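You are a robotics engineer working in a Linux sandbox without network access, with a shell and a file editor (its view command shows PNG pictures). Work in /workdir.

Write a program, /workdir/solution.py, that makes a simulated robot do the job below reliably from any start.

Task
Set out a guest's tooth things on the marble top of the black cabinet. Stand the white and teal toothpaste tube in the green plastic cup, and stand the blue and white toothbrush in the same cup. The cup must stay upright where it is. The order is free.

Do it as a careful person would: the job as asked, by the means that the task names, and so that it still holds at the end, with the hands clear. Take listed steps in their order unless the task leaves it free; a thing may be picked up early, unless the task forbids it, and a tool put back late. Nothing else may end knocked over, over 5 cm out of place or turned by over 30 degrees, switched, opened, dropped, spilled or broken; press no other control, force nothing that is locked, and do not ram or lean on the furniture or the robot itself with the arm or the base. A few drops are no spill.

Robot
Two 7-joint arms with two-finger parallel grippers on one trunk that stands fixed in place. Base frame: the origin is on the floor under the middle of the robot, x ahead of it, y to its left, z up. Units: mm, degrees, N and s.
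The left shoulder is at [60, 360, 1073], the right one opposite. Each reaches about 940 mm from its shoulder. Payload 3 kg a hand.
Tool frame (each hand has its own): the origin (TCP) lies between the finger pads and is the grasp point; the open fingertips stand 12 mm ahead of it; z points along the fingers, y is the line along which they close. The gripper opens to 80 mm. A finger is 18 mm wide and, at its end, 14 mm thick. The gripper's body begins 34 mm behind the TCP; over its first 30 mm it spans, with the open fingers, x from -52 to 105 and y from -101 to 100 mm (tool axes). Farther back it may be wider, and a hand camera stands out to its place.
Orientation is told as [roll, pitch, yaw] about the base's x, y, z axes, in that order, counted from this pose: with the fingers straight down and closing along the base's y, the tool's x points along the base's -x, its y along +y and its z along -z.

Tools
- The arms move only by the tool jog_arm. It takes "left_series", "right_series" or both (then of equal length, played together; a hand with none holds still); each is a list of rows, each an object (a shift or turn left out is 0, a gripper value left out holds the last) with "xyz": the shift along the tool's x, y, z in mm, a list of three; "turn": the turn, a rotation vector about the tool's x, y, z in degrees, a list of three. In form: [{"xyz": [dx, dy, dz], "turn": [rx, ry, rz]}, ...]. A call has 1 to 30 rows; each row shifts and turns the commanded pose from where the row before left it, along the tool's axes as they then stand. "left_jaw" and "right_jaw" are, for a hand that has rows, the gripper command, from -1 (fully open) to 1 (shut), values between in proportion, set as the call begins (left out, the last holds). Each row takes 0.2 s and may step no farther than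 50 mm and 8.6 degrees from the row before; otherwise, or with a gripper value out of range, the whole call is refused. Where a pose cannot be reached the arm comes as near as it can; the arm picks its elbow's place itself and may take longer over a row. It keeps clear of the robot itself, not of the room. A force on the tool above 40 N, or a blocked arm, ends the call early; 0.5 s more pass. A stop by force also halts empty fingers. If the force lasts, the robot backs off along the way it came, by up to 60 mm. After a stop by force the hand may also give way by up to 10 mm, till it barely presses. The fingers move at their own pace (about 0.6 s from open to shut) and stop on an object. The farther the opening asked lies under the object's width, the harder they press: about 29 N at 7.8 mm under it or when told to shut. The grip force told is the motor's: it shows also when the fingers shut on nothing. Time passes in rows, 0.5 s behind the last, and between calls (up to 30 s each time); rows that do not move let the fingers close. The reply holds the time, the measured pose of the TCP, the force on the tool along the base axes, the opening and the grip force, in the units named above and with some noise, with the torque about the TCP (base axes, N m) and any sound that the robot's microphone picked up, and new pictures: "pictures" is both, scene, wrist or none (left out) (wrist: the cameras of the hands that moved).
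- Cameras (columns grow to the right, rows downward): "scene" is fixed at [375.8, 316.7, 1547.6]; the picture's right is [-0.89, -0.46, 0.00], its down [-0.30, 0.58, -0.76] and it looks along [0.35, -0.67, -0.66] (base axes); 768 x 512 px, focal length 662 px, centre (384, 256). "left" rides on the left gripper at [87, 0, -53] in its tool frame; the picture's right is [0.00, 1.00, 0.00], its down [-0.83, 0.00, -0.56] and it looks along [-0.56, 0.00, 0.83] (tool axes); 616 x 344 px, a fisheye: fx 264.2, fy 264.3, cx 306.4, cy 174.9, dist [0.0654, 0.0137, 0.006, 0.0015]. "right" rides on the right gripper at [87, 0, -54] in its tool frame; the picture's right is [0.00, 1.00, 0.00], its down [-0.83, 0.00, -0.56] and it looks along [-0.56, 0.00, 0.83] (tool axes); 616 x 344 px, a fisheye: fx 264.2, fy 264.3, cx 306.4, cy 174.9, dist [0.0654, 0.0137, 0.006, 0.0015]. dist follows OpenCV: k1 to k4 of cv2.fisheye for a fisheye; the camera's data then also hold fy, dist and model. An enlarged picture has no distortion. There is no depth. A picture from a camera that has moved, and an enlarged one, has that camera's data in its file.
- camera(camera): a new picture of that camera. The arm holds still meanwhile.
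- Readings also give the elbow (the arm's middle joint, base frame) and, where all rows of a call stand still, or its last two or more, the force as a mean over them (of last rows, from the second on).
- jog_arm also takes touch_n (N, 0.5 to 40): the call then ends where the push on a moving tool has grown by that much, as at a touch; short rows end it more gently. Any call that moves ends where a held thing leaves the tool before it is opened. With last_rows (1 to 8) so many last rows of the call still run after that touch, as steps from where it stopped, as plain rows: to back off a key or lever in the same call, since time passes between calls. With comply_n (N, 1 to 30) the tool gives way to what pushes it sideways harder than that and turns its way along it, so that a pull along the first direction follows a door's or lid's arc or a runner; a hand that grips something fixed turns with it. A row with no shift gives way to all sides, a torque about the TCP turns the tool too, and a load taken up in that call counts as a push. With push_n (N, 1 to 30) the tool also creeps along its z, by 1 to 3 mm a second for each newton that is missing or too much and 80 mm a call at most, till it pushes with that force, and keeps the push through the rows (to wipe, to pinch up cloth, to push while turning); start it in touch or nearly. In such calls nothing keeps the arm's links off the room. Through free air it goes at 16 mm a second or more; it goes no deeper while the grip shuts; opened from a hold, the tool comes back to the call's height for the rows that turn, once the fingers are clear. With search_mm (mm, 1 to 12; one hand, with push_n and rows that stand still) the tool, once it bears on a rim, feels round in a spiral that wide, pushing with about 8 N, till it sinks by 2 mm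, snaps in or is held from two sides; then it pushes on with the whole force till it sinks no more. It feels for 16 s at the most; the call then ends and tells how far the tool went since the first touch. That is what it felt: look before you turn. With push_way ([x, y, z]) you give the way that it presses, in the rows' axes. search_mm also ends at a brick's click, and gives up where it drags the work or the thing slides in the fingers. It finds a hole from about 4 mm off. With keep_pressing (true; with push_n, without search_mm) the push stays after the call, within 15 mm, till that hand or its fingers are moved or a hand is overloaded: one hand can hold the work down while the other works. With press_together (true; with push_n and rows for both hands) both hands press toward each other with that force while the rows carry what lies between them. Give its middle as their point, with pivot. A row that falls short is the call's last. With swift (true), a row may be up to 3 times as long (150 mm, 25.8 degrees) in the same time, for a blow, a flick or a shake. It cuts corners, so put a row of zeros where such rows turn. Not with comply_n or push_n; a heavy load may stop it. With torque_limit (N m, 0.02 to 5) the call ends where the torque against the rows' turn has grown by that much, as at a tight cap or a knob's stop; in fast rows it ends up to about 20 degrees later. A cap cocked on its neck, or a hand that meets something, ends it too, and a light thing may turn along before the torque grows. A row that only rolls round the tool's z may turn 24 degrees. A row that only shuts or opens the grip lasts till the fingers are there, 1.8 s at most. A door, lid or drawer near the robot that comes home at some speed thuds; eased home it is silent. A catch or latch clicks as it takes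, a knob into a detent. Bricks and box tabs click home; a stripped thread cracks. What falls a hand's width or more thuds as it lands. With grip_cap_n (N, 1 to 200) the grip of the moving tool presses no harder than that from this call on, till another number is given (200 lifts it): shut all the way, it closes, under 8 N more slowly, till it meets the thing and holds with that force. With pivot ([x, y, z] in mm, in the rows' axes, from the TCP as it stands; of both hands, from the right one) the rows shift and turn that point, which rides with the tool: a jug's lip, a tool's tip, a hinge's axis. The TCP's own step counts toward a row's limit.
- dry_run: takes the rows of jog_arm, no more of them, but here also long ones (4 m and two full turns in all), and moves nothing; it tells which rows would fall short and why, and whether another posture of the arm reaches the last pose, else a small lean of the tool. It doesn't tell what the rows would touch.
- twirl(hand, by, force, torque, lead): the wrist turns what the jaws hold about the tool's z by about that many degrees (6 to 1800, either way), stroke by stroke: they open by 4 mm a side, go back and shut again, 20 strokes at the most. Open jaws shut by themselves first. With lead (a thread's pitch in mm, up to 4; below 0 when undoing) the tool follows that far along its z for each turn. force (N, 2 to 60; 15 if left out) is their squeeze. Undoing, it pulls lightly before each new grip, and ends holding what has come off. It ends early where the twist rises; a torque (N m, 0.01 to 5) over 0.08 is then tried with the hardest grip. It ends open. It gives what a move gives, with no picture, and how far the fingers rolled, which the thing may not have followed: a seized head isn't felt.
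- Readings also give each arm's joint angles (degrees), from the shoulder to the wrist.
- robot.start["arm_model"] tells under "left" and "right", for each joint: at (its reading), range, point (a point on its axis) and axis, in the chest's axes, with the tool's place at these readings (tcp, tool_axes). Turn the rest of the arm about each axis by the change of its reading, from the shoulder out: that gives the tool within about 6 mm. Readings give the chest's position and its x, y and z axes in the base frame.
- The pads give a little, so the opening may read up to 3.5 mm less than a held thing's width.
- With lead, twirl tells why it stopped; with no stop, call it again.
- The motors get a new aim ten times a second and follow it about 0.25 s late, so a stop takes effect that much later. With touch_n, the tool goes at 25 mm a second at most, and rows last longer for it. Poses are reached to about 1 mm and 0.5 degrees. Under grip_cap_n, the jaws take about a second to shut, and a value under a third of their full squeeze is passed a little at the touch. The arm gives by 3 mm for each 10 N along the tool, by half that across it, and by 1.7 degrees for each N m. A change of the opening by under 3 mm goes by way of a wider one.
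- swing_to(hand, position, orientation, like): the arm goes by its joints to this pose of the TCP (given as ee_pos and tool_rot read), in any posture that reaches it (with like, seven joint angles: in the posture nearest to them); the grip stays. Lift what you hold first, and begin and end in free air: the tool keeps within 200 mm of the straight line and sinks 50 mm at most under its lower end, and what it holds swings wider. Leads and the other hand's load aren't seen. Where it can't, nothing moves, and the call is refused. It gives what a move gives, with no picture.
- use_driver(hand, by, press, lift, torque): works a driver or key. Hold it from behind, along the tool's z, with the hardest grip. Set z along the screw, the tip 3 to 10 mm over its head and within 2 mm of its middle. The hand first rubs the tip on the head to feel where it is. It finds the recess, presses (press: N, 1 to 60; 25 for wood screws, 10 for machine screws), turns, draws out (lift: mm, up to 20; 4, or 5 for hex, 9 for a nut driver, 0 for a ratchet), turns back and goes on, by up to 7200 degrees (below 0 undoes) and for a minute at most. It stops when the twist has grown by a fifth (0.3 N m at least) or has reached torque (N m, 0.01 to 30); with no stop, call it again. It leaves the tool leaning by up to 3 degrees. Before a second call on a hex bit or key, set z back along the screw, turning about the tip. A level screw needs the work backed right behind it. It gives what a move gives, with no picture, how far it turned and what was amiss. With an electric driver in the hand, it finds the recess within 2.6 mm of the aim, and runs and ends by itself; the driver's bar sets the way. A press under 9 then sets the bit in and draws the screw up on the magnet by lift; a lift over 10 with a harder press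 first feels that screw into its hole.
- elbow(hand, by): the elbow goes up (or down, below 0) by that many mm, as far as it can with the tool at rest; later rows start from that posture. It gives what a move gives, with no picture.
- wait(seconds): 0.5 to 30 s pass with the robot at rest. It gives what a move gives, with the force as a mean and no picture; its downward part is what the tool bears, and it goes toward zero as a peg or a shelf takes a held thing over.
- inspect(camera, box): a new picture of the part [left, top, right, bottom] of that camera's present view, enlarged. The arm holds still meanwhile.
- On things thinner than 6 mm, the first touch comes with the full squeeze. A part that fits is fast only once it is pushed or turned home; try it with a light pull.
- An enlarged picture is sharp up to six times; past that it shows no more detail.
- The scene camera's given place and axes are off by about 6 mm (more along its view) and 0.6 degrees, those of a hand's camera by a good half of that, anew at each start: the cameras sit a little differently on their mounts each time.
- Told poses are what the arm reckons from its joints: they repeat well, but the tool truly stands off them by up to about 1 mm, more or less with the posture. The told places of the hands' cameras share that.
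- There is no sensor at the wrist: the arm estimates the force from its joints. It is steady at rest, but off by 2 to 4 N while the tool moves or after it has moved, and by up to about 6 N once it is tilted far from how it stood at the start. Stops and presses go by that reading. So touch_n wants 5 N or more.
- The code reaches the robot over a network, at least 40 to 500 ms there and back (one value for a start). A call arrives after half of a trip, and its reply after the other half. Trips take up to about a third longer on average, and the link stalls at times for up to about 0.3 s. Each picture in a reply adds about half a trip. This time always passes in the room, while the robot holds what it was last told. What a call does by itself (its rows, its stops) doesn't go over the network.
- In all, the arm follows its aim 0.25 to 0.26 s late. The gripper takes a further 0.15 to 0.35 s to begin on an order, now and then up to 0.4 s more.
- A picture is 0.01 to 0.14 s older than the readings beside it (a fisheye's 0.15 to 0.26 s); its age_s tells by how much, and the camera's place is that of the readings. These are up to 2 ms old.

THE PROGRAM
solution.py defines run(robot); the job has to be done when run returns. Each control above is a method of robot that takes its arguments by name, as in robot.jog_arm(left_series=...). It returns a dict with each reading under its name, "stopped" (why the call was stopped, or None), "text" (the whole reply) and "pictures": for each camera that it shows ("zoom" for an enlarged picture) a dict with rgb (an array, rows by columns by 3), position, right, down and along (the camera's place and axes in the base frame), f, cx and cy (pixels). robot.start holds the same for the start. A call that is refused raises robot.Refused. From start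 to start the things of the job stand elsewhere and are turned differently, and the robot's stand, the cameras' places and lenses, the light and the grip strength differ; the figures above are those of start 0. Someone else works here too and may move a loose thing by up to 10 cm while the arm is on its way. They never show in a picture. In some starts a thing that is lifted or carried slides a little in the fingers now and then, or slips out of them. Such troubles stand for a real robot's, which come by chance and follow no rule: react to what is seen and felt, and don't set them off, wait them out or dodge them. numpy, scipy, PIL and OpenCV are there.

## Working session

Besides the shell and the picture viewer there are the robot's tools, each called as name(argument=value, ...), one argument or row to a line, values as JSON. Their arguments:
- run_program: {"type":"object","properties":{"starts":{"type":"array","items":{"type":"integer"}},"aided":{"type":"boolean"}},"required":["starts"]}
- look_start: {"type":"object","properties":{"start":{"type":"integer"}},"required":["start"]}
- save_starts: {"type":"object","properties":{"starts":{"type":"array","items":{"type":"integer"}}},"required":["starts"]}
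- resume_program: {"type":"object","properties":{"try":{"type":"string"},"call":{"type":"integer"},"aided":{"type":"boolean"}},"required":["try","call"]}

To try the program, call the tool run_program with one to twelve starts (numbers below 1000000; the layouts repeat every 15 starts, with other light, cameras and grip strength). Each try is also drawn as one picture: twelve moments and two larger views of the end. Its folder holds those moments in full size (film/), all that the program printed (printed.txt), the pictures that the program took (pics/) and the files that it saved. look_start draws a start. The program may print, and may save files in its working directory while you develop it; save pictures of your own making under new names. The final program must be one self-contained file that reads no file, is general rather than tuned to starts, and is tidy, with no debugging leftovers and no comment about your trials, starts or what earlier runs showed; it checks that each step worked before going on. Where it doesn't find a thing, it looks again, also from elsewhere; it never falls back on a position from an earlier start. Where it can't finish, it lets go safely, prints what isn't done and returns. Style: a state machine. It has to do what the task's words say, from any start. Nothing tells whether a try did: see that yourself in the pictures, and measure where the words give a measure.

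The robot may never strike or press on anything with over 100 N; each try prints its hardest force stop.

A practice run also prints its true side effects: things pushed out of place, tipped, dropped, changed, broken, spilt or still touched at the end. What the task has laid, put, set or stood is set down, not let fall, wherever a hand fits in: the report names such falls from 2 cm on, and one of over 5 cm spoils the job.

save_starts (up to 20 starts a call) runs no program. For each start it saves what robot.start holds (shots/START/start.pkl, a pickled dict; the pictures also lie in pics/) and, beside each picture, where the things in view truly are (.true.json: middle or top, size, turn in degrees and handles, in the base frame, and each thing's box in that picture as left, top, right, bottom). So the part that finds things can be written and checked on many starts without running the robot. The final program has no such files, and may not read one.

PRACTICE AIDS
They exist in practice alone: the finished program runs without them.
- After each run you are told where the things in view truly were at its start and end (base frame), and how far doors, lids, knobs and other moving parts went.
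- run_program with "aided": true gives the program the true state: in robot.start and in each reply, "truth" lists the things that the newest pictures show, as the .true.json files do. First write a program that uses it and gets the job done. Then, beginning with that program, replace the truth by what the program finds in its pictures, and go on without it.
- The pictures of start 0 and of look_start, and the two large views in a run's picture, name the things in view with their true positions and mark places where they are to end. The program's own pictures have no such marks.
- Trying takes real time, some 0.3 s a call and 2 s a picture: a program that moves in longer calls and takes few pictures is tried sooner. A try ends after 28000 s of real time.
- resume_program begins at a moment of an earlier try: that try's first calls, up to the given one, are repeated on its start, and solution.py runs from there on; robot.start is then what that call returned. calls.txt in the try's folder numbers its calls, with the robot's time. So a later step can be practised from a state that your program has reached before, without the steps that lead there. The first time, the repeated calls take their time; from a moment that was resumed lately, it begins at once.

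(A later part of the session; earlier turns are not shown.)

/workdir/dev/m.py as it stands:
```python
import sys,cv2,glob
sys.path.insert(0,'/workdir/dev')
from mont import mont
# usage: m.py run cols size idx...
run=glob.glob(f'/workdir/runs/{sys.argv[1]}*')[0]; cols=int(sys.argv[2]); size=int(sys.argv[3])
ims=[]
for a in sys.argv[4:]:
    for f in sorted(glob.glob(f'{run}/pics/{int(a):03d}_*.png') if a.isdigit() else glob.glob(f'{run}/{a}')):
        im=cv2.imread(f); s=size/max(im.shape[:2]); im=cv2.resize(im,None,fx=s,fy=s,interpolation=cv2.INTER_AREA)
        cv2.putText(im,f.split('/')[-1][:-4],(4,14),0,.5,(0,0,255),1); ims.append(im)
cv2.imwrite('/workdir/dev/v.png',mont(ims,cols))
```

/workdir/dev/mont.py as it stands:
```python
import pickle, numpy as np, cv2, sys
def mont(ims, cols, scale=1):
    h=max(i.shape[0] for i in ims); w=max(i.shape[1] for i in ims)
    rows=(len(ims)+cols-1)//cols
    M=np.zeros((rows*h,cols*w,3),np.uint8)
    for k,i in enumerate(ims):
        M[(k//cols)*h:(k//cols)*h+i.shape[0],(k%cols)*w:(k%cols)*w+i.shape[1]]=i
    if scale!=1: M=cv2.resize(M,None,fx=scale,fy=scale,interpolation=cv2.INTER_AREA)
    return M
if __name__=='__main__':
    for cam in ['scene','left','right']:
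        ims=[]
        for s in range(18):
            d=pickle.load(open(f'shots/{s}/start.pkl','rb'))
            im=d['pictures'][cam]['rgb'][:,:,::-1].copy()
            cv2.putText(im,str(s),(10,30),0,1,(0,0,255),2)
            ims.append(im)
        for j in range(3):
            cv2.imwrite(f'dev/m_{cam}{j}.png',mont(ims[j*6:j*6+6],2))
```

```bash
        self.slot = (self.route.goal - room.poses[CUP])[:3, 3]
        return State.AIM

    def lower(self):
        """Lower the thing until the cup's floor bears it."""
        rig, hand = self.rig, self.hand
        over = rig.way(hand)
        short = rig.feel_down(hand, self.room.poses[self.thing][2, 3] - self.route.goal[2, 3], beyond=15.0)
        if short is not None and short < 18:
            return State.RELEASE
        print(f"LOWER: the {self.thing.name} did not come to rest on the cup's floor")
        rig.move(hand, [over], stride=10.0)
        self.slot = None
        return State.AIM

    def set_aside(self):
        """Set the held thing down on a free part of the counter."""
        self.room.poses[self.thing] = self.held_pose()
        self.bring_over(places_in_the_open)
        self.set_down()
        return State.RELEASE

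    def release(self):
        """Open the fingers a little and draw them off the thing."""
        self.room.poses[self.thing] = self.held_pose()
        self.eyes.doubt_cup(3.0)
        self.let_go()
        return State.CHECK

    def recover(self):
        """After a setback: take the working hand up into free air, and look again."""
        rig, room, hand = self.rig, self.room, self.hand
        if hand is None:
            return State.SEARCH
        if rig.holds(hand):
            self.tries[self.thing] += 1
            rig.shift(hand, max(room.top + RISE - self.thing.outline(self.held_pose())[:, 2].min(), 1.0) * UP)
            return State.SET_ASIDE if self.worth_trying(self.thing) else State.END
        lost = rig.gripping == hand
        if lost:
            self.last_seen = np.r_[self.thing.middle(self.held_pose())[:2], room.top]
            del room.poses[self.thing]
        self.let_go()
        return State.CHECK if lost else State.LOCATE

    def end(self):
        """Leave nothing in the hands, and say what is not done."""
        if self.rig.gripping:
            with suppress(Setback):
                self.set_down()
            self.let_go()
        undone = [thing.name for thing in THINGS if CUP not in self.room.poses or not self.room.in_cup(thing)]
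        print(f"Not done: the cup does not show the {' or the '.join(undone)}." if undone else
              "Done: the toothpaste tube and the toothbrush stand in the cup.")

    # Steps that several states share.

    def worth_trying(self, thing):
        return self.tries[thing] < self.MOST_TRIES and self.sweeps[thing] < self.MOST_SWEEPS

    def held_pose(self):
        return self.rig.tool(self.hand) @ self.route.hold

    def routes(self, hand, keep_off):
        """The root of all routes of a hand: where it is now."""
        rig = self.rig
        hold = self.route.hold if rig.holds(hand) else np.eye(4)
        return Routes(rig.arms[hand], self.room, keep_off, rig.joints(hand)[None, None], rig.way(hand)[None, None],
                      np.array([rig.opening(hand)]), hold[None], np.eye(4)[None], np.zeros(1))

    def face(self, spot):
        """Turn both cameras on a spot, from the left and from the right, and a little differently each time."""
        swing, elevation = np.radians(((0, 50), (15, 44), (-15, 56))[self.looks % 3])
        self.looks += 1
        between = np.mean([self.rig.tool(hand)[1, 3] for hand in HANDS])
        for hand in HANDS if spot[1] > between else HANDS[::-1]:
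            wanted = heading(np.arctan2(spot[1], spot[0]) * 0.7 - OUTWARD[hand] * 45 * DEG + swing)
            self.rig.open(hand, FULL_OPENING)
            route = plan_view(self.routes(hand, self.rig.balls(OTHER[hand])), self.eyes.mounts[hand], spot, elevation,
                              lambda camera: 14 * (1 - unit((spot - camera[:3, 3]) * [1, 1, 0]) @ wanted)).best()
            if route is not None:
                self.rig.move(hand, route.ways[1:])

    def post_watcher(self):
        """Take the other hand out of the route's way, to where its camera sees the grip, the held thing and the cup."""
        room, thing, route, watcher = self.room, self.thing, self.route, OTHER[self.hand]
        spot, closing = room.poses[CUP][:3, 3] + 130 * UP, route.pose(OVER)[:3, 1]
        scenes = [(weight, what, room.poses[CUP] if what is CUP else route.pose(at) @ route.hold,
                   route.arm.balls(route.joints[at], route.width))
                  for weight, what, at in ((3, thing, GRIPPING), (6, thing, BESIDE), (10, thing, OVER),
                                           (15, CUP, BESIDE), (15, CUP, OVER))]

        def rate(pose):
            camera = replace(self.eyes.lenses[watcher], pose=pose)
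            hidden = sum(weight * (1 - share_seen(what, at, camera, screens, room)) for weight, what, at, screens in scenes)
            return hidden + 6 * (1 - (unit((spot - camera.place) * [1, 1, 0]) @ closing) ** 2)

        swept = route.arm.balls(np.linspace(route.joints[:-1], route.joints[1:], 5), route.width)
        post = plan_view(self.routes(watcher, self.rig.balls(self.hand)), self.eyes.mounts[watcher], spot, 32 * DEG,
                         rate).ending_clear_of(swept).best()
        if post is not None:
            self.rig.move(watcher, post.ways[1:])
            self.eyes.track_cup()
        return post is not None

    def bring_over(self, places):
        """Carry the held thing over the best of some places. Tells whether there is a way to any."""
        route = plan_place(self.routes(self.hand, self.rig.balls(OTHER[self.hand])), self.thing, places).best()
        if route is not None:
            self.route = route
            self.rig.move(self.hand, route.ways[1:OVER + 1], self.CARRY_STRIDE)
        return route is not None

    def set_down(self):
        self.rig.feel_down(self.hand, self.thing.outline(self.held_pose())[:, 2].min() - self.room.top, beyond=20.0)

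    def let_go(self):
        """Open the working hand, draw it back and raise it over the things."""
        rig, hand, self.hand = self.rig, self.hand, None
        if rig.gripping == hand:
            rig.open(hand, opening_for(rig.opening(hand), RELEASE_PLAY))
        if rig.tool(hand)[2, 3] < self.room.top + ABOVE_ALL:
            rig.shift(hand, way_out(rig.tool(hand)), stride=12.0)
            rig.shift(hand, max(self.room.top + ABOVE_ALL - rig.tool(hand)[2, 3], 0) * UP)


def run(robot):
    Job(robot).run()
E
python3 - <<'E'
p='/workdir/src/p1_geom.py'; s=open(p).read()
s=s.replace("from dataclasses import","from contextlib import suppress\nfrom dataclasses import")
s=s.replace("    edge: float = np.nan\n    wall: float = np.nan","    edge: float | None = None\n    wall: float | None = None")
open(p,'w').write(s)
p='/workdir/src/p2_vision.py'; s=open(p).read()
s=s.replace("SLOPES = {","LIKELY = 0.35                                       # the same for a thing that is where it is expected\nSLOPES = {",1)
s=s.replace('''    ranked = sorted((guess for view in views for guess in guesses(thing, view, room)),
                    key=lambda guess: -judge(thing, guess[0], views, room, 2.5)(guess[0]) * (1.3 if guess[1] else 1))
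    best, best_merit = None, -np.inf
    for guess, free in ranked[:6]:''','''    ranked = sorted((guess for view in views for guess in guesses(thing, view, room)),
                    key=lambda guess: -judge(thing, guess[0], views, room, 2.5)(guess[0]) * (1.3 if guess[1] else 1))
    known = [(room.poses[thing], True)] if thing in room.poses else []
    best, best_merit = None, -np.inf
    for guess, free in known + ranked[:6]:''')
s=s.replace('''def blue_in_cup(''','''def tube_in_cup(expected, views, room):
    """The pose of the tube as it stands or leans in the cup, or None."""
    leans = np.vstack([np.zeros(3), 11 * DEG * heading(np.arange(0, 360, 45) * DEG)])
    spins = turn(np.outer(np.arange(0, 180, 30) * DEG, UP))
    starts = frame(turn(leans)[:, None] @ spins @ expected[:3, :3], expected[:3, 3] - 50 * np.cross(leans, UP)[:, None])
    start = max(starts.reshape(-1, 4, 4), key=lambda pose: judge(TUBE, pose, views, room, 6)(pose))
    pose, quality = max((fit(TUBE, guess, views, room, 2 * LEVEL, 6 * DEG * np.eye(3), pivot=guess[:3, 3], blurs=(7, 3, 0.7))
                         for guess in (expected, start)), key=lambda result: result[1])
    return pose if quality > LIKELY else None


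def blue_in_cup(''')
s=s.replace("    return point[1] if rise > 0.15 else None","    return point[1] - 15 if rise > 0.15 else None")
open(p,'w').write(s)
E
cat > dev/debug.py <<'E'


# ======================================================================================= DEBUG (never in the final file)
import pickle as _pk, time as _time, traceback as _tb
_N = {CUP: 'plastic cup', TUBE: 'toothpaste tube', BRUSH: 'toothbrush'}
class _Spy:
    def __init__(s, robot):
        s.r = robot; s.start = robot.start; s.Refused = robot.Refused; s.log = []; s.truth = {}; s.clock = 0; s.note('start', {}, robot.start)
    def note(s, name, k, rep):
        s.log.append((name, k, {**rep, 'pictures': {n: {a: b for a, b in p.items() if a != 'rgb'} for n, p in (rep.get('pictures') or {}).items()}}))
        T = rep.get('truth') or []
        for t in (T['things'] if isinstance(T, dict) else T): s.truth[t['name']] = t
        s.clock = rep.get('clock', s.clock)
        if name == 'jog_arm':
            h = 'left' if 'left_series' in k else 'right'
            snd = [l for l in rep['text'].split('\n') if 'sound' in l or 'heard' in l or 'thud' in l]
            if rep['stopped'] or snd or h + '_jaw' in k and k[h + '_jaw'] > -1:
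                print(f"    #{len(s.log)-1} {h} {rep[h+'_ee_pos']} o {rep[h+'_opening']} F {rep[h+'_wrist_force']} {(rep['stopped'] or '')[:90]} {snd or ''}")
    def __getattr__(s, name):
        def call(**k):
            rep = getattr(s.r, name)(**k); s.note(name, k, rep); return rep
        return call
_S = None
def _show(thing, pose):
    if pose is None: return f'{thing.name} None' + (f" | true {_S.truth[_N[thing]]['centre']} yaw {_S.truth[_N[thing]]['yaw']} tilt {_S.truth[_N[thing]]['tilt']}" if _N[thing] in _S.truth else '')
    m = thing.middle(pose); z = pose[:3, 2]; a = pose[:3, 0] if abs(z[2]) > .9 or thing is TUBE else z
    out = f"{thing.name} {m.round(1)} yaw {np.degrees(np.arctan2(a[1], a[0])):.0f} slope {np.degrees(np.arcsin(np.clip(z[2],-1,1))):.1f}"
    t = _S.truth.get(_N[thing])
    return out + (f" | err {(m - t['centre']).round(1)} tyaw {t['yaw']} ttilt {t['tilt']}" if t else '')
_fit, _identify, _depth = fit, identify, [0, []]
def fit(thing, pose, views, *a, **k):
    p, q = _fit(thing, pose, views, *a, **k)
    per = [round(float(judge(thing, p, [v], a[0], .7)(p)), 2) for v in views]
    if _depth[0]: _depth[1].append(f"{q:.2f}" + (f"/{head_shows(p, views):.2f}" if thing is BRUSH and q > .5 else '') + (f"@{np.degrees(np.arcsin(np.clip(p[2,2],-1,1))):.0f}" if thing is not CUP else ''))
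    else: print(f"    #{len(_S.log)-1} fit q {q:.2f} {per} n {[Match(thing, p, v, a[0].others(thing), .7).count for v in views]} moved {np.linalg.norm(thing.middle(p) - thing.middle(pose)):.1f}", _show(thing, p))
    return p, q
def identify(thing, views, room):
    _depth[:] = 1, []
    p = _identify(thing, views, room); _depth[0] = 0
    print(f"    #{len(_S.log)-1} identify {len(views)}v [{' '.join(_depth[1])}]", _show(thing, p)); return p
def _wrap(name):
    f = getattr(Job, name)
    def g(self):
        print(f"{name.upper()}  #{len(_S.log)-1} t={_S.clock} cpu={_time.process_time():.0f}")
        r = f(self)
        if name == 'survey': print('    edge', self.room.edge, 'wall', self.room.wall, {h: m[:3, 3].round(1) for h, m in self.eyes.mounts.items()})
        if name in ('check', 'aim') and CUP in self.room.poses: print('    KF', _show(CUP, self.room.poses[CUP]), 'in cup:', [t.name for t in THINGS if self.room.in_cup(t)])
        if name == 'plan' and r is State.APPROACH:
            R = self.route; w = self.eyes.camera(OTHER[self.hand]).place
            print('   ', self.hand, self.places.__name__, f'cost {R.cost:.1f} width {R.width:.1f} level {np.linalg.inv(R.hold)[2,3]:.0f}', 'grip', np.degrees(R.ways[GRIPPING, 3:]).round(), 'place', np.degrees(R.ways[OVER, 3:]).round(), 'watch', (w - self.room.poses[CUP][:3, 3]).round())
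        if name in ('lower', 'release', 'recover', 'carry') and _S.truth: print('    true', *[(t['centre'], t['yaw'], t['tilt']) for n in _N.values() for t in [_S.truth.get(n)] if t])
        return r
    setattr(Job, name, g)
for _s in State: _wrap(_s.name.lower())
def run(robot):
    global _S
    _S = _Spy(robot)
    try: (globals().get('_main') or (lambda r: Job(r).run()))(_S)
    except Exception: _tb.print_exc(file=__import__('sys').stdout)
    finally:
        if not getattr(robot, 'replay', False): _pk.dump(_S.log, open('log.pkl', 'wb'))
        print(' ' * 3000)
E
cat > dev/build.sh <<'E'
#!/bin/bash
# dev/build.sh [debug [extra files]]
cd /workdir; cat src/p1_geom.py <(echo) src/p2_vision.py <(echo) src/p3_plan.py src/p4_rig.py src/p5_job.py > solution.py
if [ "$1" = debug ]; then shift; cat dev/debug.py "$@" >> solution.py; fi
python3 -c "import ast;ast.parse(open('solution.py').read())" && wc -l solution.py
E
cat > dev/replay.py <<'E'
"""replay.py RUNDIR : rerun solution.py (debug build) against the logged replies; importable: load(run) -> log with rgb"""
import sys,pickle,glob,cv2,numpy as np
def load(run):
    run=glob.glob(f'/workdir/runs/{run}*')[0] if not run.startswith('/') else run
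    L=pickle.load(open(run+'/log.pkl','rb'))
    for i,(n,k,r) in enumerate(L):
        for c,p in r['pictures'].items():
            im=cv2.imread(f'{run}/pics/{i:03d}_{c}.png'); p['rgb']=None if im is None else im[...,::-1].copy()
    return L
class Fake:
    replay=True
    class Refused(Exception): pass
    def __init__(s,L): s.L=L; s.i=0; s.start=L[0][2]
    def __getattr__(s,name):
        def call(**k):
            s.i+=1
            if s.i>=len(s.L) or s.L[s.i][0]!=name: print('DIVERGED at',s.i,name); raise SystemExit
            return s.L[s.i][2]
        return call
if __name__=='__main__':
    L=load(sys.argv[1]); exec(open('/workdir/solution.py').read()); run(Fake(L))
E
chmod +x dev/build.sh; dev/build.sh debug
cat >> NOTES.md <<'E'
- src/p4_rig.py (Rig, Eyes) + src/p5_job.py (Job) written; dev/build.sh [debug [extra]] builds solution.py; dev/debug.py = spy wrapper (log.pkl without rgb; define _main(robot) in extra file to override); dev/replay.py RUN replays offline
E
```

```text
1449 solution.py
```

run_program(
  starts=[0],
  aided=true,
)

```text
start 0: the program ran to its end; ended at 218 s after 143 calls; force stops 0; side effects: none; picture: runs/008_start0/film.png
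truly, at the start (base frame, mm): toothpaste tube middle [788.0, -465.0, 942.0], turned 84.0 degrees; beaker top [706.0, -224.0, 864.0], turned -86.0 degrees; toothbrush middle [716.0, -82.0, 868.0], turned -140.0 degrees; plastic cup middle [706.0, -224.0, 910.0], turned -86.0 degrees
truly, at the end (base frame, mm): toothpaste tube middle [707.0, -235.0, 946.0], turned -180.0 degrees; beaker top [706.0, -227.0, 864.0], turned -86.0 degrees; toothbrush middle [706.0, -216.0, 959.0], turned -95.0 degrees; plastic cup middle [706.0, -227.0, 910.0], turned -86.0 degrees; sponge middle [870.0, -270.0, 876.0]
truly, parts that move: soap dispenser pump slides from 0 (shut) to 13 (open) mm: -0 at the start, -0 to -0 on the way, -0 at the end; top right drawer slides from 0 (shut) to 420 (open) mm: 0 at the start, 0 to 0 on the way, 0 at the end; bathroom spray trigger turns from 0 (shut) to 20 (open) degrees: -0 at the start, -0 to -0 on the way, -0 at the end; right cupboard door turns from 0 (shut) to 105 (open) degrees: 0 at the start, 0 to 0 on the way, 0 at the end; left cupboard door turns from 0 (shut) to 105 (open) degrees: 0 at the start, 0 to 0 on the way, 0 at the end
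```

```bash
cd /workdir && cat runs/008_start0/printed.txt | cut -c1-230; wc -l src/*
```

```text
SURVEY  #0 t=0.0 cpu=0
    edge 524.0 wall 689.0 {'left': array([ 85.1,  -0. , -53.6]), 'right': array([ 84.7,  -0.1, -50.1])}
SEARCH  #5 t=5.3 cpu=1
    #7 identify 1v [0.05] cup None | true [706.0, -224.0, 910.0] yaw -86.0 tilt 0
    #8 identify 1v [0.05] cup None | true [706.0, -224.0, 910.0] yaw -86.0 tilt 0
    #9 identify 1v [] toothpaste tube None | true [788.0, -465.0, 942.0] yaw 84.0 tilt 0
    #10 identify 1v [0.89/0.56@0 0.89/0.17@0 0.95/0.50@10 0.95/0.17@15 0.93/0.13@-9 0.95/0.35@-16] toothbrush [718.9 -83.4 865. ] yaw -141 slope 0.0 | err [ 2.9 -1.4 -3. ] tyaw -140.0 ttilt 0
    #12 identify 1v [0.86] cup [ 712.8 -222.6  910. ] yaw 166 slope 90.0 | err [6.8 1.4 0. ] tyaw -86.0 ttilt 0
    #13 identify 1v [0.70@90 0.65@44 0.89@89 0.49@75 0.29@39 0.23@-8] toothpaste tube [ 798.6 -466.6  942.5] yaw -97 slope 90.0 | err [10.6 -1.6  0.5] tyaw 84.0 ttilt 0
CHECK  #13 t=5.3 cpu=2
    #17 identify 1v [0.86 0.86 0.17] cup [ 709.8 -227.1  910. ] yaw 166 slope 90.0 | err [ 3.8 -3.1  0. ] tyaw -86.0 ttilt 0
    #17 identify 1v [0.88 0.88 0.20] cup [ 710.6 -222.4  910. ] yaw 166 slope 90.0 | err [4.6 1.6 0. ] tyaw -86.0 ttilt 0
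    KF cup [ 709.8 -224.1  910. ] yaw 166 slope 90.0 | err [ 3.8 -0.1  0. ] tyaw -86.0 ttilt 0 in cup: []
LOCATE  #17 t=15.4 cpu=3
    #21 identify 2v [0.69@90 0.69@90 0.29@90 0.60@85 0.35@58 0.66@88] toothpaste tube [ 792.1 -465.2  942.5] yaw 84 slope 90.0 | err [ 4.1 -0.2  0.5] tyaw 84.0 ttilt 0
PLAN  #21 t=21.2 cpu=4
    #24 identify 1v [0.91 0.91 0.43] cup [ 709.  -225.6  910. ] yaw 89 slope 90.0 | err [ 3.  -1.6  0. ] tyaw -86.0 ttilt 0
    #24 identify 1v [0.98 0.97] cup [ 708.  -225.3  910. ] yaw 166 slope 90.0 | err [ 2.  -1.3  0. ] tyaw -86.0 ttilt 0
    right places_in_cup cost 1.2 width 10.5 level 140 grip [ 0.  0. 84.] place [  0.   0. 180.] watch [  1. 304. 321.]
APPROACH  #24 t=27.1 cpu=6
    #25 right [701.7, -522.2, 1129.3] o 39.9 F [-1.0, -1.6, -1.1]  
    #28 fit q 0.54 [0.7, 0.21] n [48, 24] moved 0.9 toothpaste tube [ 792.1 -464.3  942.5] yaw 84 slope 90.0 | err [4.1 0.7 0.5] tyaw 84.0 ttilt 0
GRIP  #29 t=34.2 cpu=6
    #32 fit q 0.40 [0.7, 0.09] n [48, 45] moved 0.7 toothpaste tube [ 792.2 -463.6  942.5] yaw 85 slope 90.0 | err [4.2 1.4 0.5] tyaw 84.0 ttilt 0
    #33 right [792.6, -464.3, 1000.0] o 11.5 F [-0.4, -0.1, 0.1]  
CARRY  #33 t=39.8 cpu=6
    true ([706.0, -224.0, 910.0], -86.0, 0) ([735.0, -303.0, 1062.0], -180.0, 2) ([716.0, -82.0, 868.0], -140.0, 0)
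AIM  #34 t=44.3 cpu=6
    #36 fit q 0.52 [0.83, 0.27] n [39, 47] moved 3.0 toothpaste tube [ 737.2 -302.3 1062.6] yaw -180 slope 89.3 | err [ 1.2 -0.3 -0.4] tyaw -180.0 ttilt 2
    #38 identify 1v [0.93 0.93 0.42] cup [ 709.4 -223.   910. ] yaw 90 slope 90.0 | err [3.4 1.  0. ] tyaw -86.0 ttilt 0
    #38 identify 1v [0.84 0.84 0.51] cup [ 704.8 -222.8  910. ] yaw 166 slope 90.0 | err [-1.2  1.2  0. ] tyaw -86.0 ttilt 0
    KF cup [ 707.2 -224.   910. ] yaw 166 slope 90.0 | err [ 1.2 -0.   0. ] tyaw -86.0 ttilt 0 in cup: []
AIM  #39 t=47.7 cpu=7
    #41 fit q 0.58 [0.85, 0.36] n [39, 47] moved 1.3 toothpaste tube [ 706.7 -231.6 1062.1] yaw -180 slope 89.1 | err [ 0.7  0.4 -0.9] tyaw -180.0 ttilt 2
    #43 identify 1v [0.93 0.93 0.42] cup [ 707.5 -222.8  910. ] yaw 89 slope 90.0 | err [1.5 1.2 0. ] tyaw -86.0 ttilt 0
    #43 identify 1v [0.88 0.89] cup [ 706.7 -223.7  910. ] yaw 125 slope 90.0 | err [0.7 0.3 0. ] tyaw -86.0 ttilt 0
    KF cup [ 707.1 -224.   910. ] yaw 166 slope 90.0 | err [1.1 0.  0. ] tyaw -86.0 ttilt 0 in cup: []
LOWER  #43 t=47.7 cpu=8
    #45 right [705.2, -232.3, 1004.0] o 11.5 F [-1.0, -0.3, 0.8] stopped in row 13 (right hand): the force on the tool changed by as much as was asked; the 
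    true ([706.0, -227.0, 910.0], -86.0, 0) ([707.0, -233.0, 947.0], -180.0, 2) ([716.0, -82.0, 868.0], -140.0, 0)
RELEASE  #45 t=57.6 cpu=8
    #46 right [705.1, -232.3, 1004.0] o 27.6 F [-1.4, -0.4, 0.4]  
    true ([706.0, -227.0, 910.0], -86.0, 0) ([707.0, -235.0, 946.0], -180.0, 0) ([716.0, -82.0, 868.0], -140.0, 0)
CHECK  #48 t=62.0 cpu=8
    #53 identify 1v [0.93 0.93 0.18] cup [ 707.3 -226.6  910. ] yaw 111 slope 90.0 | err [1.3 0.4 0. ] tyaw -86.0 ttilt 0
    #53 identify 1v [0.89 0.89 0.21] cup [ 707.8 -226.3  910. ] yaw 166 slope 90.0 | err [1.8 0.7 0. ] tyaw -86.0 ttilt 0
    #55 fit q 0.44 [0.92, -0.05] n [24, 24] moved 1.5 toothpaste tube [ 708.5 -236.3  946. ] yaw -179 slope 89.5 | err [ 1.5 -1.3  0. ] tyaw -180.0 ttilt 0
    #55 fit q 0.44 [0.92, -0.05] n [24, 24] moved 1.5 toothpaste tube [ 708.5 -236.3  946. ] yaw -179 slope 89.5 | err [ 1.5 -1.3  0. ] tyaw -180.0 ttilt 0
    KF cup [ 707.5 -226.2  910. ] yaw 166 slope 90.0 | err [1.5 0.8 0. ] tyaw -86.0 ttilt 0 in cup: ['toothpaste tube']
LOCATE  #55 t=71.7 cpu=9
    #59 identify 2v [0.85/0.13@0 0.86/0.74@0 0.85/0.13@0 0.86/0.74@0 0.68/0.28@9 0.69/0.09@9] toothbrush [716.6 -82.8 865. ] yaw -140 slope 0.0 | err [ 0.6 -0.8 -3. ] tyaw -140.0 ttilt 0
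PLAN  #59 t=77.5 cpu=10
    #62 identify 1v [0.97 0.96 0.37] cup [ 707.7 -224.3  910. ] yaw 166 slope 90.0 | err [1.7 2.7 0. ] tyaw -86.0 ttilt 0
    #62 identify 1v [0.96 0.96 0.36] cup [ 707.6 -227.6  910. ] yaw -171 slope 90.0 | err [ 1.6 -0.6  0. ] tyaw -86.0 ttilt 0
    right places_in_cup cost 4.7 width 8.0 level 127 grip [-6.  8. 40.] place [-97. -26. 105.] watch [ -0. 518. 341.]
APPROACH  #62 t=83.7 cpu=12
    #63 right [622.5, -179.6, 1116.2] o 38.1 F [-1.0, -0.3, -0.8]  
    #66 fit q 0.86 [0.87, 0.86] n [80, 80] moved 0.6 toothbrush [716.9 -82.3 865. ] yaw -140 slope 0.0 | err [ 0.9 -0.3 -3. ] tyaw -140.0 ttilt 0
GRIP  #67 t=89.4 cpu=13
    #69 right [692.3, -102.9, 874.2] o 38.1 F [-1.2, 0.0, -1.1] stopped in row 9 (right hand): the force on the tool changed by as much as was asked; the  
    #71 fit q 0.00 [0.0] n [80] moved 0.0 toothbrush [716.9 -82.3 865. ] yaw -140 slope 0.0 | err [-92.1  20.7  -3. ] tyaw -143.0 ttilt 0
GRIP: the toothbrush is not between the fingers
RECOVER  #71 t=96.0 cpu=13
    true ([706.0, -227.0, 910.0], -86.0, 0) ([707.0, -235.0, 946.0], -180.0, 0) ([809.0, -103.0, 868.0], -143.0, 0)
LOCATE  #73 t=100.9 cpu=13
    #78 identify 2v [0.83/0.02@0 0.83/0.02@0 0.84/0.74@0 0.84/0.74@0 0.86/0.62@3 0.84/0.02@0] toothbrush [ 810.1 -103.6  865. ] yaw -144 slope 0.0 | err [ 1.1 -0.6 -3. ] tyaw -143.0 ttilt 0
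PLAN  #78 t=108.0 cpu=14
    #81 identify 1v [0.88 0.88] cup [ 708.5 -229.3  910. ] yaw 166 slope 90.0 | err [ 2.5 -2.3  0. ] tyaw -86.0 ttilt 0
    #81 identify 1v [0.86 0.87 0.28] cup [ 707.9 -226.9  910. ] yaw -155 slope 90.0 | err [1.9 0.1 0. ] tyaw -86.0 ttilt 0
    right places_in_the_open cost 3.7 width 13.9 level 69 grip [ 6. -8. 36.] place [ 6. -8. 40.] watch [-367.  368.  341.]
APPROACH  #81 t=113.2 cpu=16
    #82 right [662.3, -176.5, 1128.9] o 44.1 F [-1.5, -1.8, 1.0]  
    #85 fit q 0.81 [0.8, 0.81] n [80, 80] moved 1.0 toothbrush [ 810.7 -102.8  865. ] yaw -144 slope 0.0 | err [ 1.7  0.2 -3. ] tyaw -143.0 ttilt 0
GRIP  #86 t=119.3 cpu=16
    #88 right [831.8, -87.0, 874.3] o 44.1 F [-1.6, -0.1, 0.2] stopped in row 10 (right hand): the force on the tool changed by as much as was asked; the 
    #91 fit q 0.72 [0.84, 0.66] n [35, 76] moved 0.7 toothbrush [ 811.2 -103.3  865. ] yaw -143 slope 0.0 | err [ 2.2 -0.3 -3. ] tyaw -143.0 ttilt 0
    #92 right [831.8, -87.1, 874.9] o 14.0 F [-1.6, -0.9, 1.2]  
CARRY  #92 t=128.4 cpu=17
    true ([706.0, -227.0, 910.0], -86.0, 0) ([707.0, -235.0, 946.0], -180.0, 0) ([808.0, -104.0, 986.0], -143.0, 2)
SET_ASIDE  #93 t=130.1 cpu=17
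    #96 right [742.8, 62.0, 875.1] o 14.0 F [0.3, 0.4, 0.1] stopped in row 12 (right hand): the force on the tool changed by as much as was asked; the 
RELEASE  #96 t=140.6 cpu=17
    #97 right [742.8, 62.0, 875.1] o 30.1 F [0.6, -0.1, 0.0]  
    true ([706.0, -227.0, 910.0], -86.0, 0) ([707.0, -235.0, 946.0], -180.0, 0) ([721.0, 45.0, 868.0], -139.0, 0)
CHECK  #99 t=146.4 cpu=17
    #104 identify 1v [0.92 0.92 0.18] cup [ 708.5 -227.5  910. ] yaw 111 slope 90.0 | err [ 2.5 -0.5  0. ] tyaw -86.0 ttilt 0
    #104 identify 1v [0.91 0.90 0.10] cup [ 707.7 -225.9  910. ] yaw 166 slope 90.0 | err [1.7 1.1 0. ] tyaw -86.0 ttilt 0
    #106 fit q 0.44 [0.92, -0.04] n [24, 24] moved 0.9 toothpaste tube [ 708.2 -236.7  946. ] yaw -179 slope 88.9 | err [ 1.2 -1.7  0. ] tyaw -180.0 ttilt 0
    #106 fit q 0.44 [0.92, -0.04] n [24, 24] moved 0.9 toothpaste tube [ 708.2 -236.7  946. ] yaw -179 slope 88.9 | err [ 1.2 -1.7  0. ] tyaw -180.0 ttilt 0
    KF cup [ 708.1 -226.7  910. ] yaw 166 slope 90.0 | err [2.1 0.3 0. ] tyaw -86.0 ttilt 0 in cup: ['toothpaste tube']
LOCATE  #106 t=153.8 cpu=18
    #110 identify 2v [0.85/0.12@0 0.87/0.76@0 0.85/0.12@0 0.87/0.76@0 0.53/0.35@0 0.56/0.19@0] toothbrush [721.2  44.1 865. ] yaw -139 slope 0.0 | err [ 0.2 -0.9 -3. ] tyaw -139.0 ttilt 0
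PLAN  #110 t=159.7 cpu=19
    #113 identify 1v [0.94 0.93 0.05] cup [ 706.9 -225.5  910. ] yaw 166 slope 90.0 | err [0.9 1.5 0. ] tyaw -86.0 ttilt 0
    #113 identify 1v [0.87 0.88] cup [ 707.2 -226.8  910. ] yaw 167 slope 90.0 | err [1.2 0.2 0. ] tyaw -86.0 ttilt 0
    left places_in_cup cost 2.5 width 8.0 level 140 grip [   0.   -0. -139.] place [-90.   0. -90.] watch [-305.   -2.  321.]
APPROACH  #113 t=167.0 cpu=21
    #114 left [628.5, 141.1, 1114.0] o 37.4 F [-0.2, -0.2, 0.0]  
    #117 fit q 0.91 [0.93, 0.9] n [56, 80] moved 0.3 toothbrush [721.2  44.4 865. ] yaw -139 slope 0.0 | err [ 0.2 -0.6 -3. ] tyaw -139.0 ttilt 0
GRIP  #118 t=175.3 cpu=22
    #120 left [688.2, 14.1, 873.2] o 37.4 F [-1.2, -0.9, 0.6] stopped in row 11 (left hand): the force on the tool changed by as much as was asked; the  
    #122 fit q 0.90 [0.9] n [48] moved 0.8 toothbrush [720.6  43.9 865. ] yaw -139 slope 0.0 | err [-0.4 -1.1 -3. ] tyaw -139.0 ttilt 0
    #123 left [687.6, 15.0, 874.4] o 8.0 F [-1.1, -1.2, -0.1]  
CARRY  #123 t=183.8 cpu=22
    true ([706.0, -227.0, 910.0], -86.0, 0) ([707.0, -235.0, 946.0], -180.0, 0) ([707.0, -131.0, 1075.0], 18.0, 90)
AIM  #124 t=189.5 cpu=22
    #126 fit q 0.87 [0.9, 0.86] n [56, 80] moved 1.5 toothbrush [ 707.5 -134.1 1075.5] yaw -0 slope 89.8 | err [ 0.5 -3.1  1.5] tyaw 6.0 ttilt 90
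    #127 identify 1v [0.86 0.87] cup [ 707.1 -227.1  910. ] yaw 167 slope 90.0 | err [ 1.1 -0.1  0. ] tyaw -86.0 ttilt 0
    KF cup [ 707.7 -226.6  910. ] yaw 166 slope 90.0 | err [1.7 0.4 0. ] tyaw -86.0 ttilt 0 in cup: ['toothpaste tube']
AIM  #128 t=192.2 cpu=22
    #130 fit q 0.84 [0.9, 0.8] n [56, 80] moved 0.2 toothbrush [ 708.  -207.1 1074.1] yaw -0 slope 89.7 | err [ 0.  -3.1  1.1] tyaw 2.0 ttilt 90
    #131 identify 1v [0.86 0.86] cup [ 707.  -227.3  910. ] yaw 167 slope 90.0 | err [ 1.  -0.3  0. ] tyaw -86.0 ttilt 0
    KF cup [ 707.6 -226.7  910. ] yaw 166 slope 90.0 | err [1.6 0.3 0. ] tyaw -86.0 ttilt 0 in cup: ['toothpaste tube']
LOWER  #131 t=192.2 cpu=23
    #133 left [708.3, -198.7, 1004.3] o 8.0 F [-0.9, -0.7, 2.2] stopped in row 11 (left hand): the force on the tool changed by as much as was asked; the  
    true ([706.0, -227.0, 910.0], -86.0, 0) ([707.0, -235.0, 946.0], -180.0, 0) ([708.0, -204.0, 959.0], -23.0, 90)
RELEASE  #133 t=201.3 cpu=23
    #134 left [708.2, -198.7, 1004.2] o 24.1 F [-1.6, -0.1, 1.3]  
    true ([706.0, -227.0, 910.0], -86.0, 0) ([707.0, -235.0, 946.0], -180.0, 0) ([706.0, -216.0, 959.0], -95.0, 83)
CHECK  #136 t=206.9 cpu=23
    #141 identify 1v [0.93 0.93 0.17] cup [ 708.2 -227.6  910. ] yaw 143 slope 90.0 | err [ 2.2 -0.6  0. ] tyaw -86.0 ttilt 0
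    #141 identify 1v [0.91 0.91 0.18] cup [ 707.9 -226.5  910. ] yaw -130 slope 90.0 | err [1.9 0.5 0. ] tyaw -86.0 ttilt 0
    #143 fit q 0.56 [0.15, 0.81] n [15, 24] moved 5.1 toothpaste tube [ 712.4 -234.3  945.8] yaw -173 slope 85.7 | err [ 5.4  0.7 -0.2] tyaw -180.0 ttilt 0
    #143 fit q 0.56 [0.15, 0.81] n [15, 24] moved 5.1 toothpaste tube [ 712.4 -234.3  945.8] yaw -173 slope 85.7 | err [ 5.4  0.7 -0.2] tyaw -180.0 ttilt 0
    KF cup [ 708. -227.  910.] yaw 166 slope 90.0 | err [2. 0. 0.] tyaw -86.0 ttilt 0 in cup: ['toothpaste tube', 'toothbrush']
END  #143 t=216.0 cpu=24
Done: the toothpaste tube and the toothbrush stand in the cup.
                                                                                                                                                                                                                                      
  182 src/p1_geom.py
  358 src/p2_vision.py
  320 src/p3_plan.py
  233 src/p4_rig.py
  292 src/p5_job.py
 1385 total
```

View /workdir/runs/008_start0/film.png

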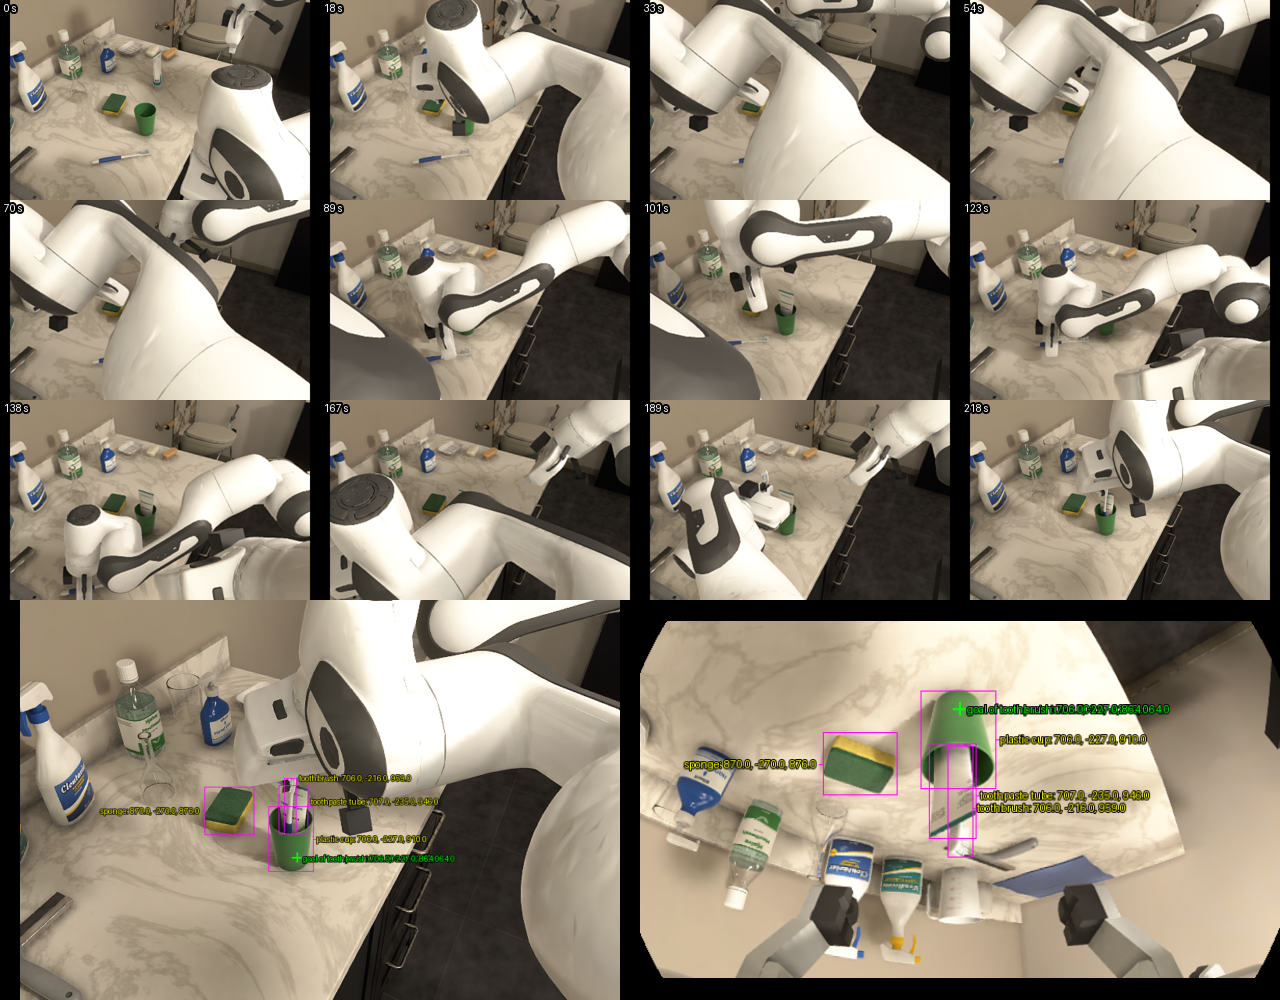

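```bash
cd /workdir && python3 dev/m.py 008_start0 4 400 27 28 31 32 35 36 40 41 54 55 142 143
```

```text
(no output)
```

View /workdir/dev/v.png

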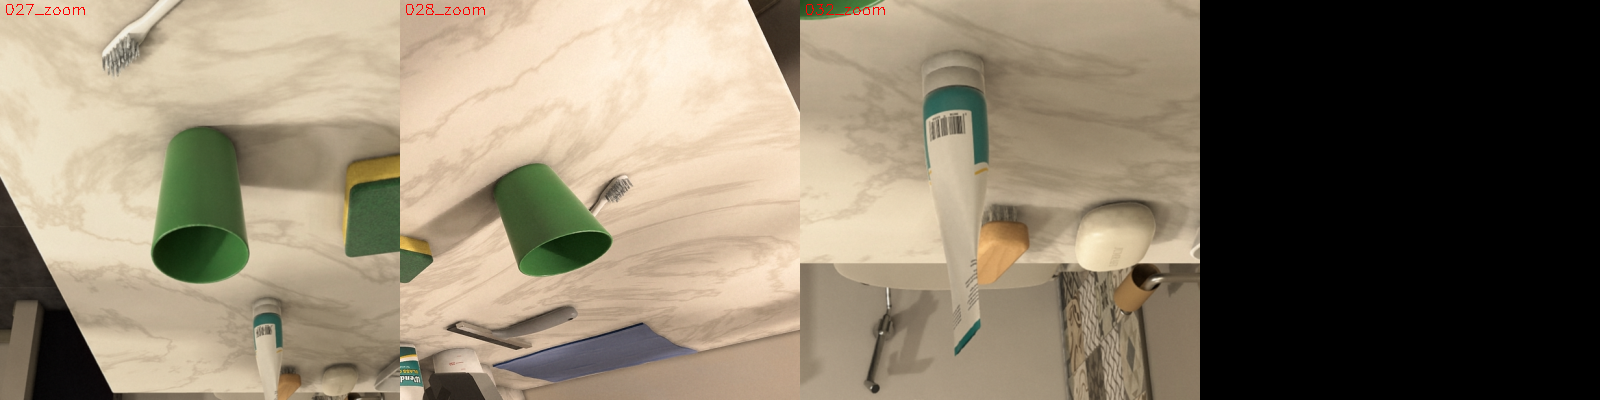

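run_program(
  starts=[1,2,3,4,5,6,7],
  aided=true,
)

```text
start 1: the program ran to its end; ended at 166 s after 97 calls; force stops 0; side effects: none; picture: runs/009_start1/film.png
truly, at the start (base frame, mm): toothpaste tube middle [685.0, -358.0, 942.0], turned -134.0 degrees; beaker top [586.0, -26.0, 864.0], turned 152.0 degrees; toothbrush middle [687.0, 388.0, 868.0], turned 99.0 degrees; plastic cup middle [586.0, -26.0, 910.0], turned 152.0 degrees; squeegee middle [920.0, 250.0, 872.0], turned -90.0 degrees
truly, at the end (base frame, mm): toothpaste tube middle [589.0, -33.0, 946.0], turned -180.0 degrees; beaker top [586.0, -26.0, 864.0], turned 152.0 degrees; toothbrush middle [587.0, -15.0, 959.0], turned -75.0 degrees; plastic cup middle [586.0, -26.0, 910.0], turned 152.0 degrees; sponge middle [870.0, -170.0, 876.0]
truly, parts that move: soap dispenser pump slides from 0 (shut) to 13 (open) mm: -0 at the start, -0 to -0 on the way, -0 at the end; top right drawer slides from 0 (shut) to 420 (open) mm: 0 at the start, 0 to 0 on the way, 0 at the end; top left drawer slides from 0 (shut) to 420 (open) mm: -0 at the start, -0 to -0 on the way, -0 at the end; middle left drawer slides from 0 (shut) to 420 (open) mm: 0 at the start, 0 to 0 on the way, 0 at the end

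start 2: the program ran to its end; ended at 389 s after 289 calls; force stops 0; side effects: none; picture: runs/009_start2/film.png
truly, at the start (base frame, mm): toothpaste tube middle [652.0, -104.0, 942.0], turned -56.0 degrees; beaker top [833.0, -47.0, 864.0], turned 18.0 degrees; toothbrush middle [656.0, 461.0, 868.0], turned 78.0 degrees; plastic cup middle [833.0, -47.0, 910.0], turned 18.0 degrees; sponge middle [920.0, -220.0, 876.0]
truly, at the end (base frame, mm): toothpaste tube middle [835.0, -53.0, 946.0], turned 180.0 degrees; toothbrush middle [832.0, -35.0, 959.0], turned -74.0 degrees; plastic cup middle [833.0, -47.0, 910.0], turned 18.0 degrees; sponge middle [920.0, -220.0, 876.0]; bud vase middle [1080.0, -200.0, 935.0], turned -90.0 degrees; bathroom spray trigger middle [1187.0, -56.0, 1085.0], turned to -0.0 degrees (shut 0.0, open 20.0); glass spray trigger middle [1179.0, 90.0, 1085.0], turned to -0.0 degrees (shut 0.0, open 20.0); squeegee middle [970.0, 200.0, 872.0], turned -90.0 degrees
truly, parts that move: bathroom spray trigger turns from 0 (shut) to 20 (open) degrees: -0 at the start, -0 to -0 on the way, -0 at the end; glass spray trigger turns from 0 (shut) to 20 (open) degrees: -0 at the start, -0 to -0 on the way, -0 at the end; top left drawer slides from 0 (shut) to 420 (open) mm: -0 at the start, -0 to -0 on the way, -0 at the end; middle left drawer slides from 0 (shut) to 420 (open) mm: 0 at the start, 0 to 0 on the way, 0 at the end; soap dispenser pump slides from 0 (shut) to 13 (open) mm: -0 at the start, -0 to -0 on the way, -0 at the end

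start 3: the program ran to its end; ended at 120 s after 98 calls; force stops 0; side effects: none; picture: runs/009_start3/film.png
truly, at the start (base frame, mm): toothpaste tube middle [634.0, -92.0, 942.0], turned -14.0 degrees; beaker top [575.0, 130.0, 864.0], turned -150.0 degrees; toothbrush middle [711.0, 567.0, 868.0], turned -107.0 degrees; plastic cup middle [575.0, 130.0, 910.0], turned -150.0 degrees
truly, at the end (base frame, mm): toothpaste tube middle [577.0, 122.0, 946.0], turned -1.0 degrees; beaker top [575.0, 129.0, 864.0], turned -150.0 degrees; toothbrush middle [575.0, 141.0, 959.0], turned -92.0 degrees; plastic cup middle [575.0, 129.0, 910.0], turned -150.0 degrees
truly, parts that move: top left drawer slides from 0 (shut) to 420 (open) mm: -0 at the start, -0 to -0 on the way, -0 at the end; middle left drawer slides from 0 (shut) to 420 (open) mm: 0 at the start, 0 to 0 on the way, 0 at the end

start 4: the program ran to its end; ended at 210 s after 141 calls; force stops 0; side effects: none; picture: runs/009_start4/film.png
truly, at the start (base frame, mm): toothpaste tube middle [756.0, -291.0, 942.0], turned 14.0 degrees; beaker top [698.0, 183.0, 864.0], turned -153.0 degrees; toothbrush middle [756.0, 504.0, 868.0], turned -101.0 degrees; plastic cup middle [698.0, 183.0, 910.0], turned -153.0 degrees; sponge middle [920.0, -220.0, 876.0]
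truly, at the end (base frame, mm): toothpaste tube middle [701.0, 176.0, 946.0], turned 16.0 degrees; beaker top [698.0, 183.0, 864.0], turned -153.0 degrees; toothbrush middle [695.0, 194.0, 959.0], turned -75.0 degrees; plastic cup middle [698.0, 183.0, 910.0], turned -153.0 degrees; squeegee middle [970.0, 200.0, 872.0], turned -90.0 degrees
truly, parts that move: soap dispenser pump slides from 0 (shut) to 13 (open) mm: -0 at the start, -0 to -0 on the way, -0 at the end; top right drawer slides from 0 (shut) to 420 (open) mm: 0 at the start, 0 to 0 on the way, 0 at the end; top left drawer slides from 0 (shut) to 420 (open) mm: -0 at the start, -0 to -0 on the way, -0 at the end; middle left drawer slides from 0 (shut) to 420 (open) mm: 0 at the start, 0 to 0 on the way, 0 at the end

start 5: the program ran to its end; ended at 228 s after 178 calls; force stops 0; side effects: none; picture: runs/009_start5/film.png
truly, at the start (base frame, mm): toothpaste tube middle [654.0, -454.0, 942.0], turned -114.0 degrees; beaker top [807.0, -55.0, 864.0], turned 14.0 degrees; toothbrush middle [684.0, 116.0, 868.0], turned 135.0 degrees; plastic cup middle [807.0, -55.0, 910.0], turned 14.0 degrees
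truly, at the end (base frame, mm): toothpaste tube middle [811.0, -62.0, 946.0], turned -179.0 degrees; toothbrush middle [807.0, -30.0, 959.0], turned 100.0 degrees; plastic cup middle [807.0, -55.0, 910.0], turned 14.0 degrees; sponge middle [870.0, -220.0, 876.0]; glass spray trigger middle [1129.0, 90.0, 1085.0], turned to -0.0 degrees (shut 0.0, open 20.0); squeegee middle [920.0, 200.0, 872.0], turned -90.0 degrees; bud vase middle [1030.0, -200.0, 935.0], turned -90.0 degrees; bathroom spray trigger middle [1137.0, -56.0, 1085.0], turned to -0.0 degrees (shut 0.0, open 20.0); glass spray middle [1150.0, 60.0, 995.0], turned -55.0 degrees; bathroom spray middle [1150.0, -90.0, 995.0], turned -70.0 degrees
truly, parts that move: glass spray trigger turns from 0 (shut) to 20 (open) degrees: -0 at the start, -0 to -0 on the way, -0 at the end; soap dispenser pump slides from 0 (shut) to 13 (open) mm: -0 at the start, -0 to -0 on the way, -0 at the end; top right drawer slides from 0 (shut) to 420 (open) mm: 0 at the start, 0 to 0 on the way, 0 at the end; bathroom spray trigger turns from 0 (shut) to 20 (open) degrees: -0 at the start, -0 to -0 on the way, -0 at the end; left cupboard door turns from 0 (shut) to 105 (open) degrees: 0 at the start, 0 to 0 on the way, 0 at the end; top left drawer slides from 0 (shut) to 420 (open) mm: -0 at the start, -0 to -0 on the way, -0 at the end

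start 6: the program ran to its end; ended at 204 s after 113 calls; force stops 0; side effects: none; picture: runs/009_start6/film.png
truly, at the start (base frame, mm): toothpaste tube middle [546.0, -221.0, 942.0], turned -70.0 degrees; beaker top [596.0, -77.0, 864.0], turned -86.0 degrees; toothbrush middle [677.0, 137.0, 868.0], turned 45.0 degrees; plastic cup middle [596.0, -77.0, 910.0], turned -86.0 degrees; sponge middle [820.0, -270.0, 876.0]; squeegee middle [870.0, 150.0, 872.0], turned -90.0 degrees
truly, at the end (base frame, mm): toothpaste tube middle [596.0, -84.0, 946.0], turned 1.0 degrees; beaker top [596.0, -77.0, 864.0], turned -86.0 degrees; toothbrush middle [621.0, -68.0, 953.0], turned -30.0 degrees; plastic cup middle [596.0, -77.0, 910.0], turned -86.0 degrees; sponge middle [820.0, -270.0, 876.0]
truly, parts that move: glass spray trigger turns from 0 (shut) to 20 (open) degrees: -0 at the start, -0 to -0 on the way, -0 at the end; soap dispenser pump slides from 0 (shut) to 13 (open) mm: -0 at the start, -0 to -0 on the way, -0 at the end; top left drawer slides from 0 (shut) to 420 (open) mm: -0 at the start, -0 to -0 on the way, -0 at the end

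start 7: the program ran to its end; ended at 144 s after 102 calls; force stops 0; side effects: none; picture: runs/009_start7/film.png
truly, at the start (base frame, mm): toothpaste tube middle [626.0, -85.0, 942.0], turned -119.0 degrees; beaker top [777.0, -34.0, 864.0], turned -164.0 degrees; toothbrush middle [528.0, 142.0, 868.0], turned -57.0 degrees; plastic cup middle [777.0, -34.0, 910.0], turned -164.0 degrees; sponge middle [820.0, -220.0, 876.0]; squeegee middle [870.0, 200.0, 872.0], turned -90.0 degrees
truly, at the end (base frame, mm): toothpaste tube middle [536.0, -208.0, 871.0], turned -55.0 degrees; beaker top [777.0, -34.0, 864.0], turned -164.0 degrees; toothbrush middle [528.0, 142.0, 868.0], turned -57.0 degrees; plastic cup middle [777.0, -34.0, 910.0], turned -164.0 degrees; sponge middle [820.0, -220.0, 876.0]; soap dispenser pump middle [1000.0, -420.0, 1018.0], slid to -0.0 (shut 0.0, open 13.0); bud vase middle [980.0, -200.0, 935.0], turned -90.0 degrees; lid middle [1110.0, -310.0, 1061.0], turned -90.0 degrees; bathroom spray trigger middle [1087.0, -56.0, 1085.0], turned to -0.0 degrees (shut 0.0, open 20.0); soap dispenser middle [1000.0, -430.0, 928.0], turned -90.0 degrees
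truly, parts that move: glass spray trigger turns from 0 (shut) to 20 (open) degrees: -0 at the start, -0 to -0 on the way, -0 at the end; bathroom spray trigger turns from 0 (shut) to 20 (open) degrees: -0 at the start, -0 to -0 on the way, -0 at the end; soap dispenser pump slides from 0 (shut) to 13 (open) mm: -0 at the start, -0 to -0 on the way, -0 at the end; right cupboard door turns from 0 (shut) to 105 (open) degrees: 0 at the start, 0 to 0 on the way, 0 at the end
```

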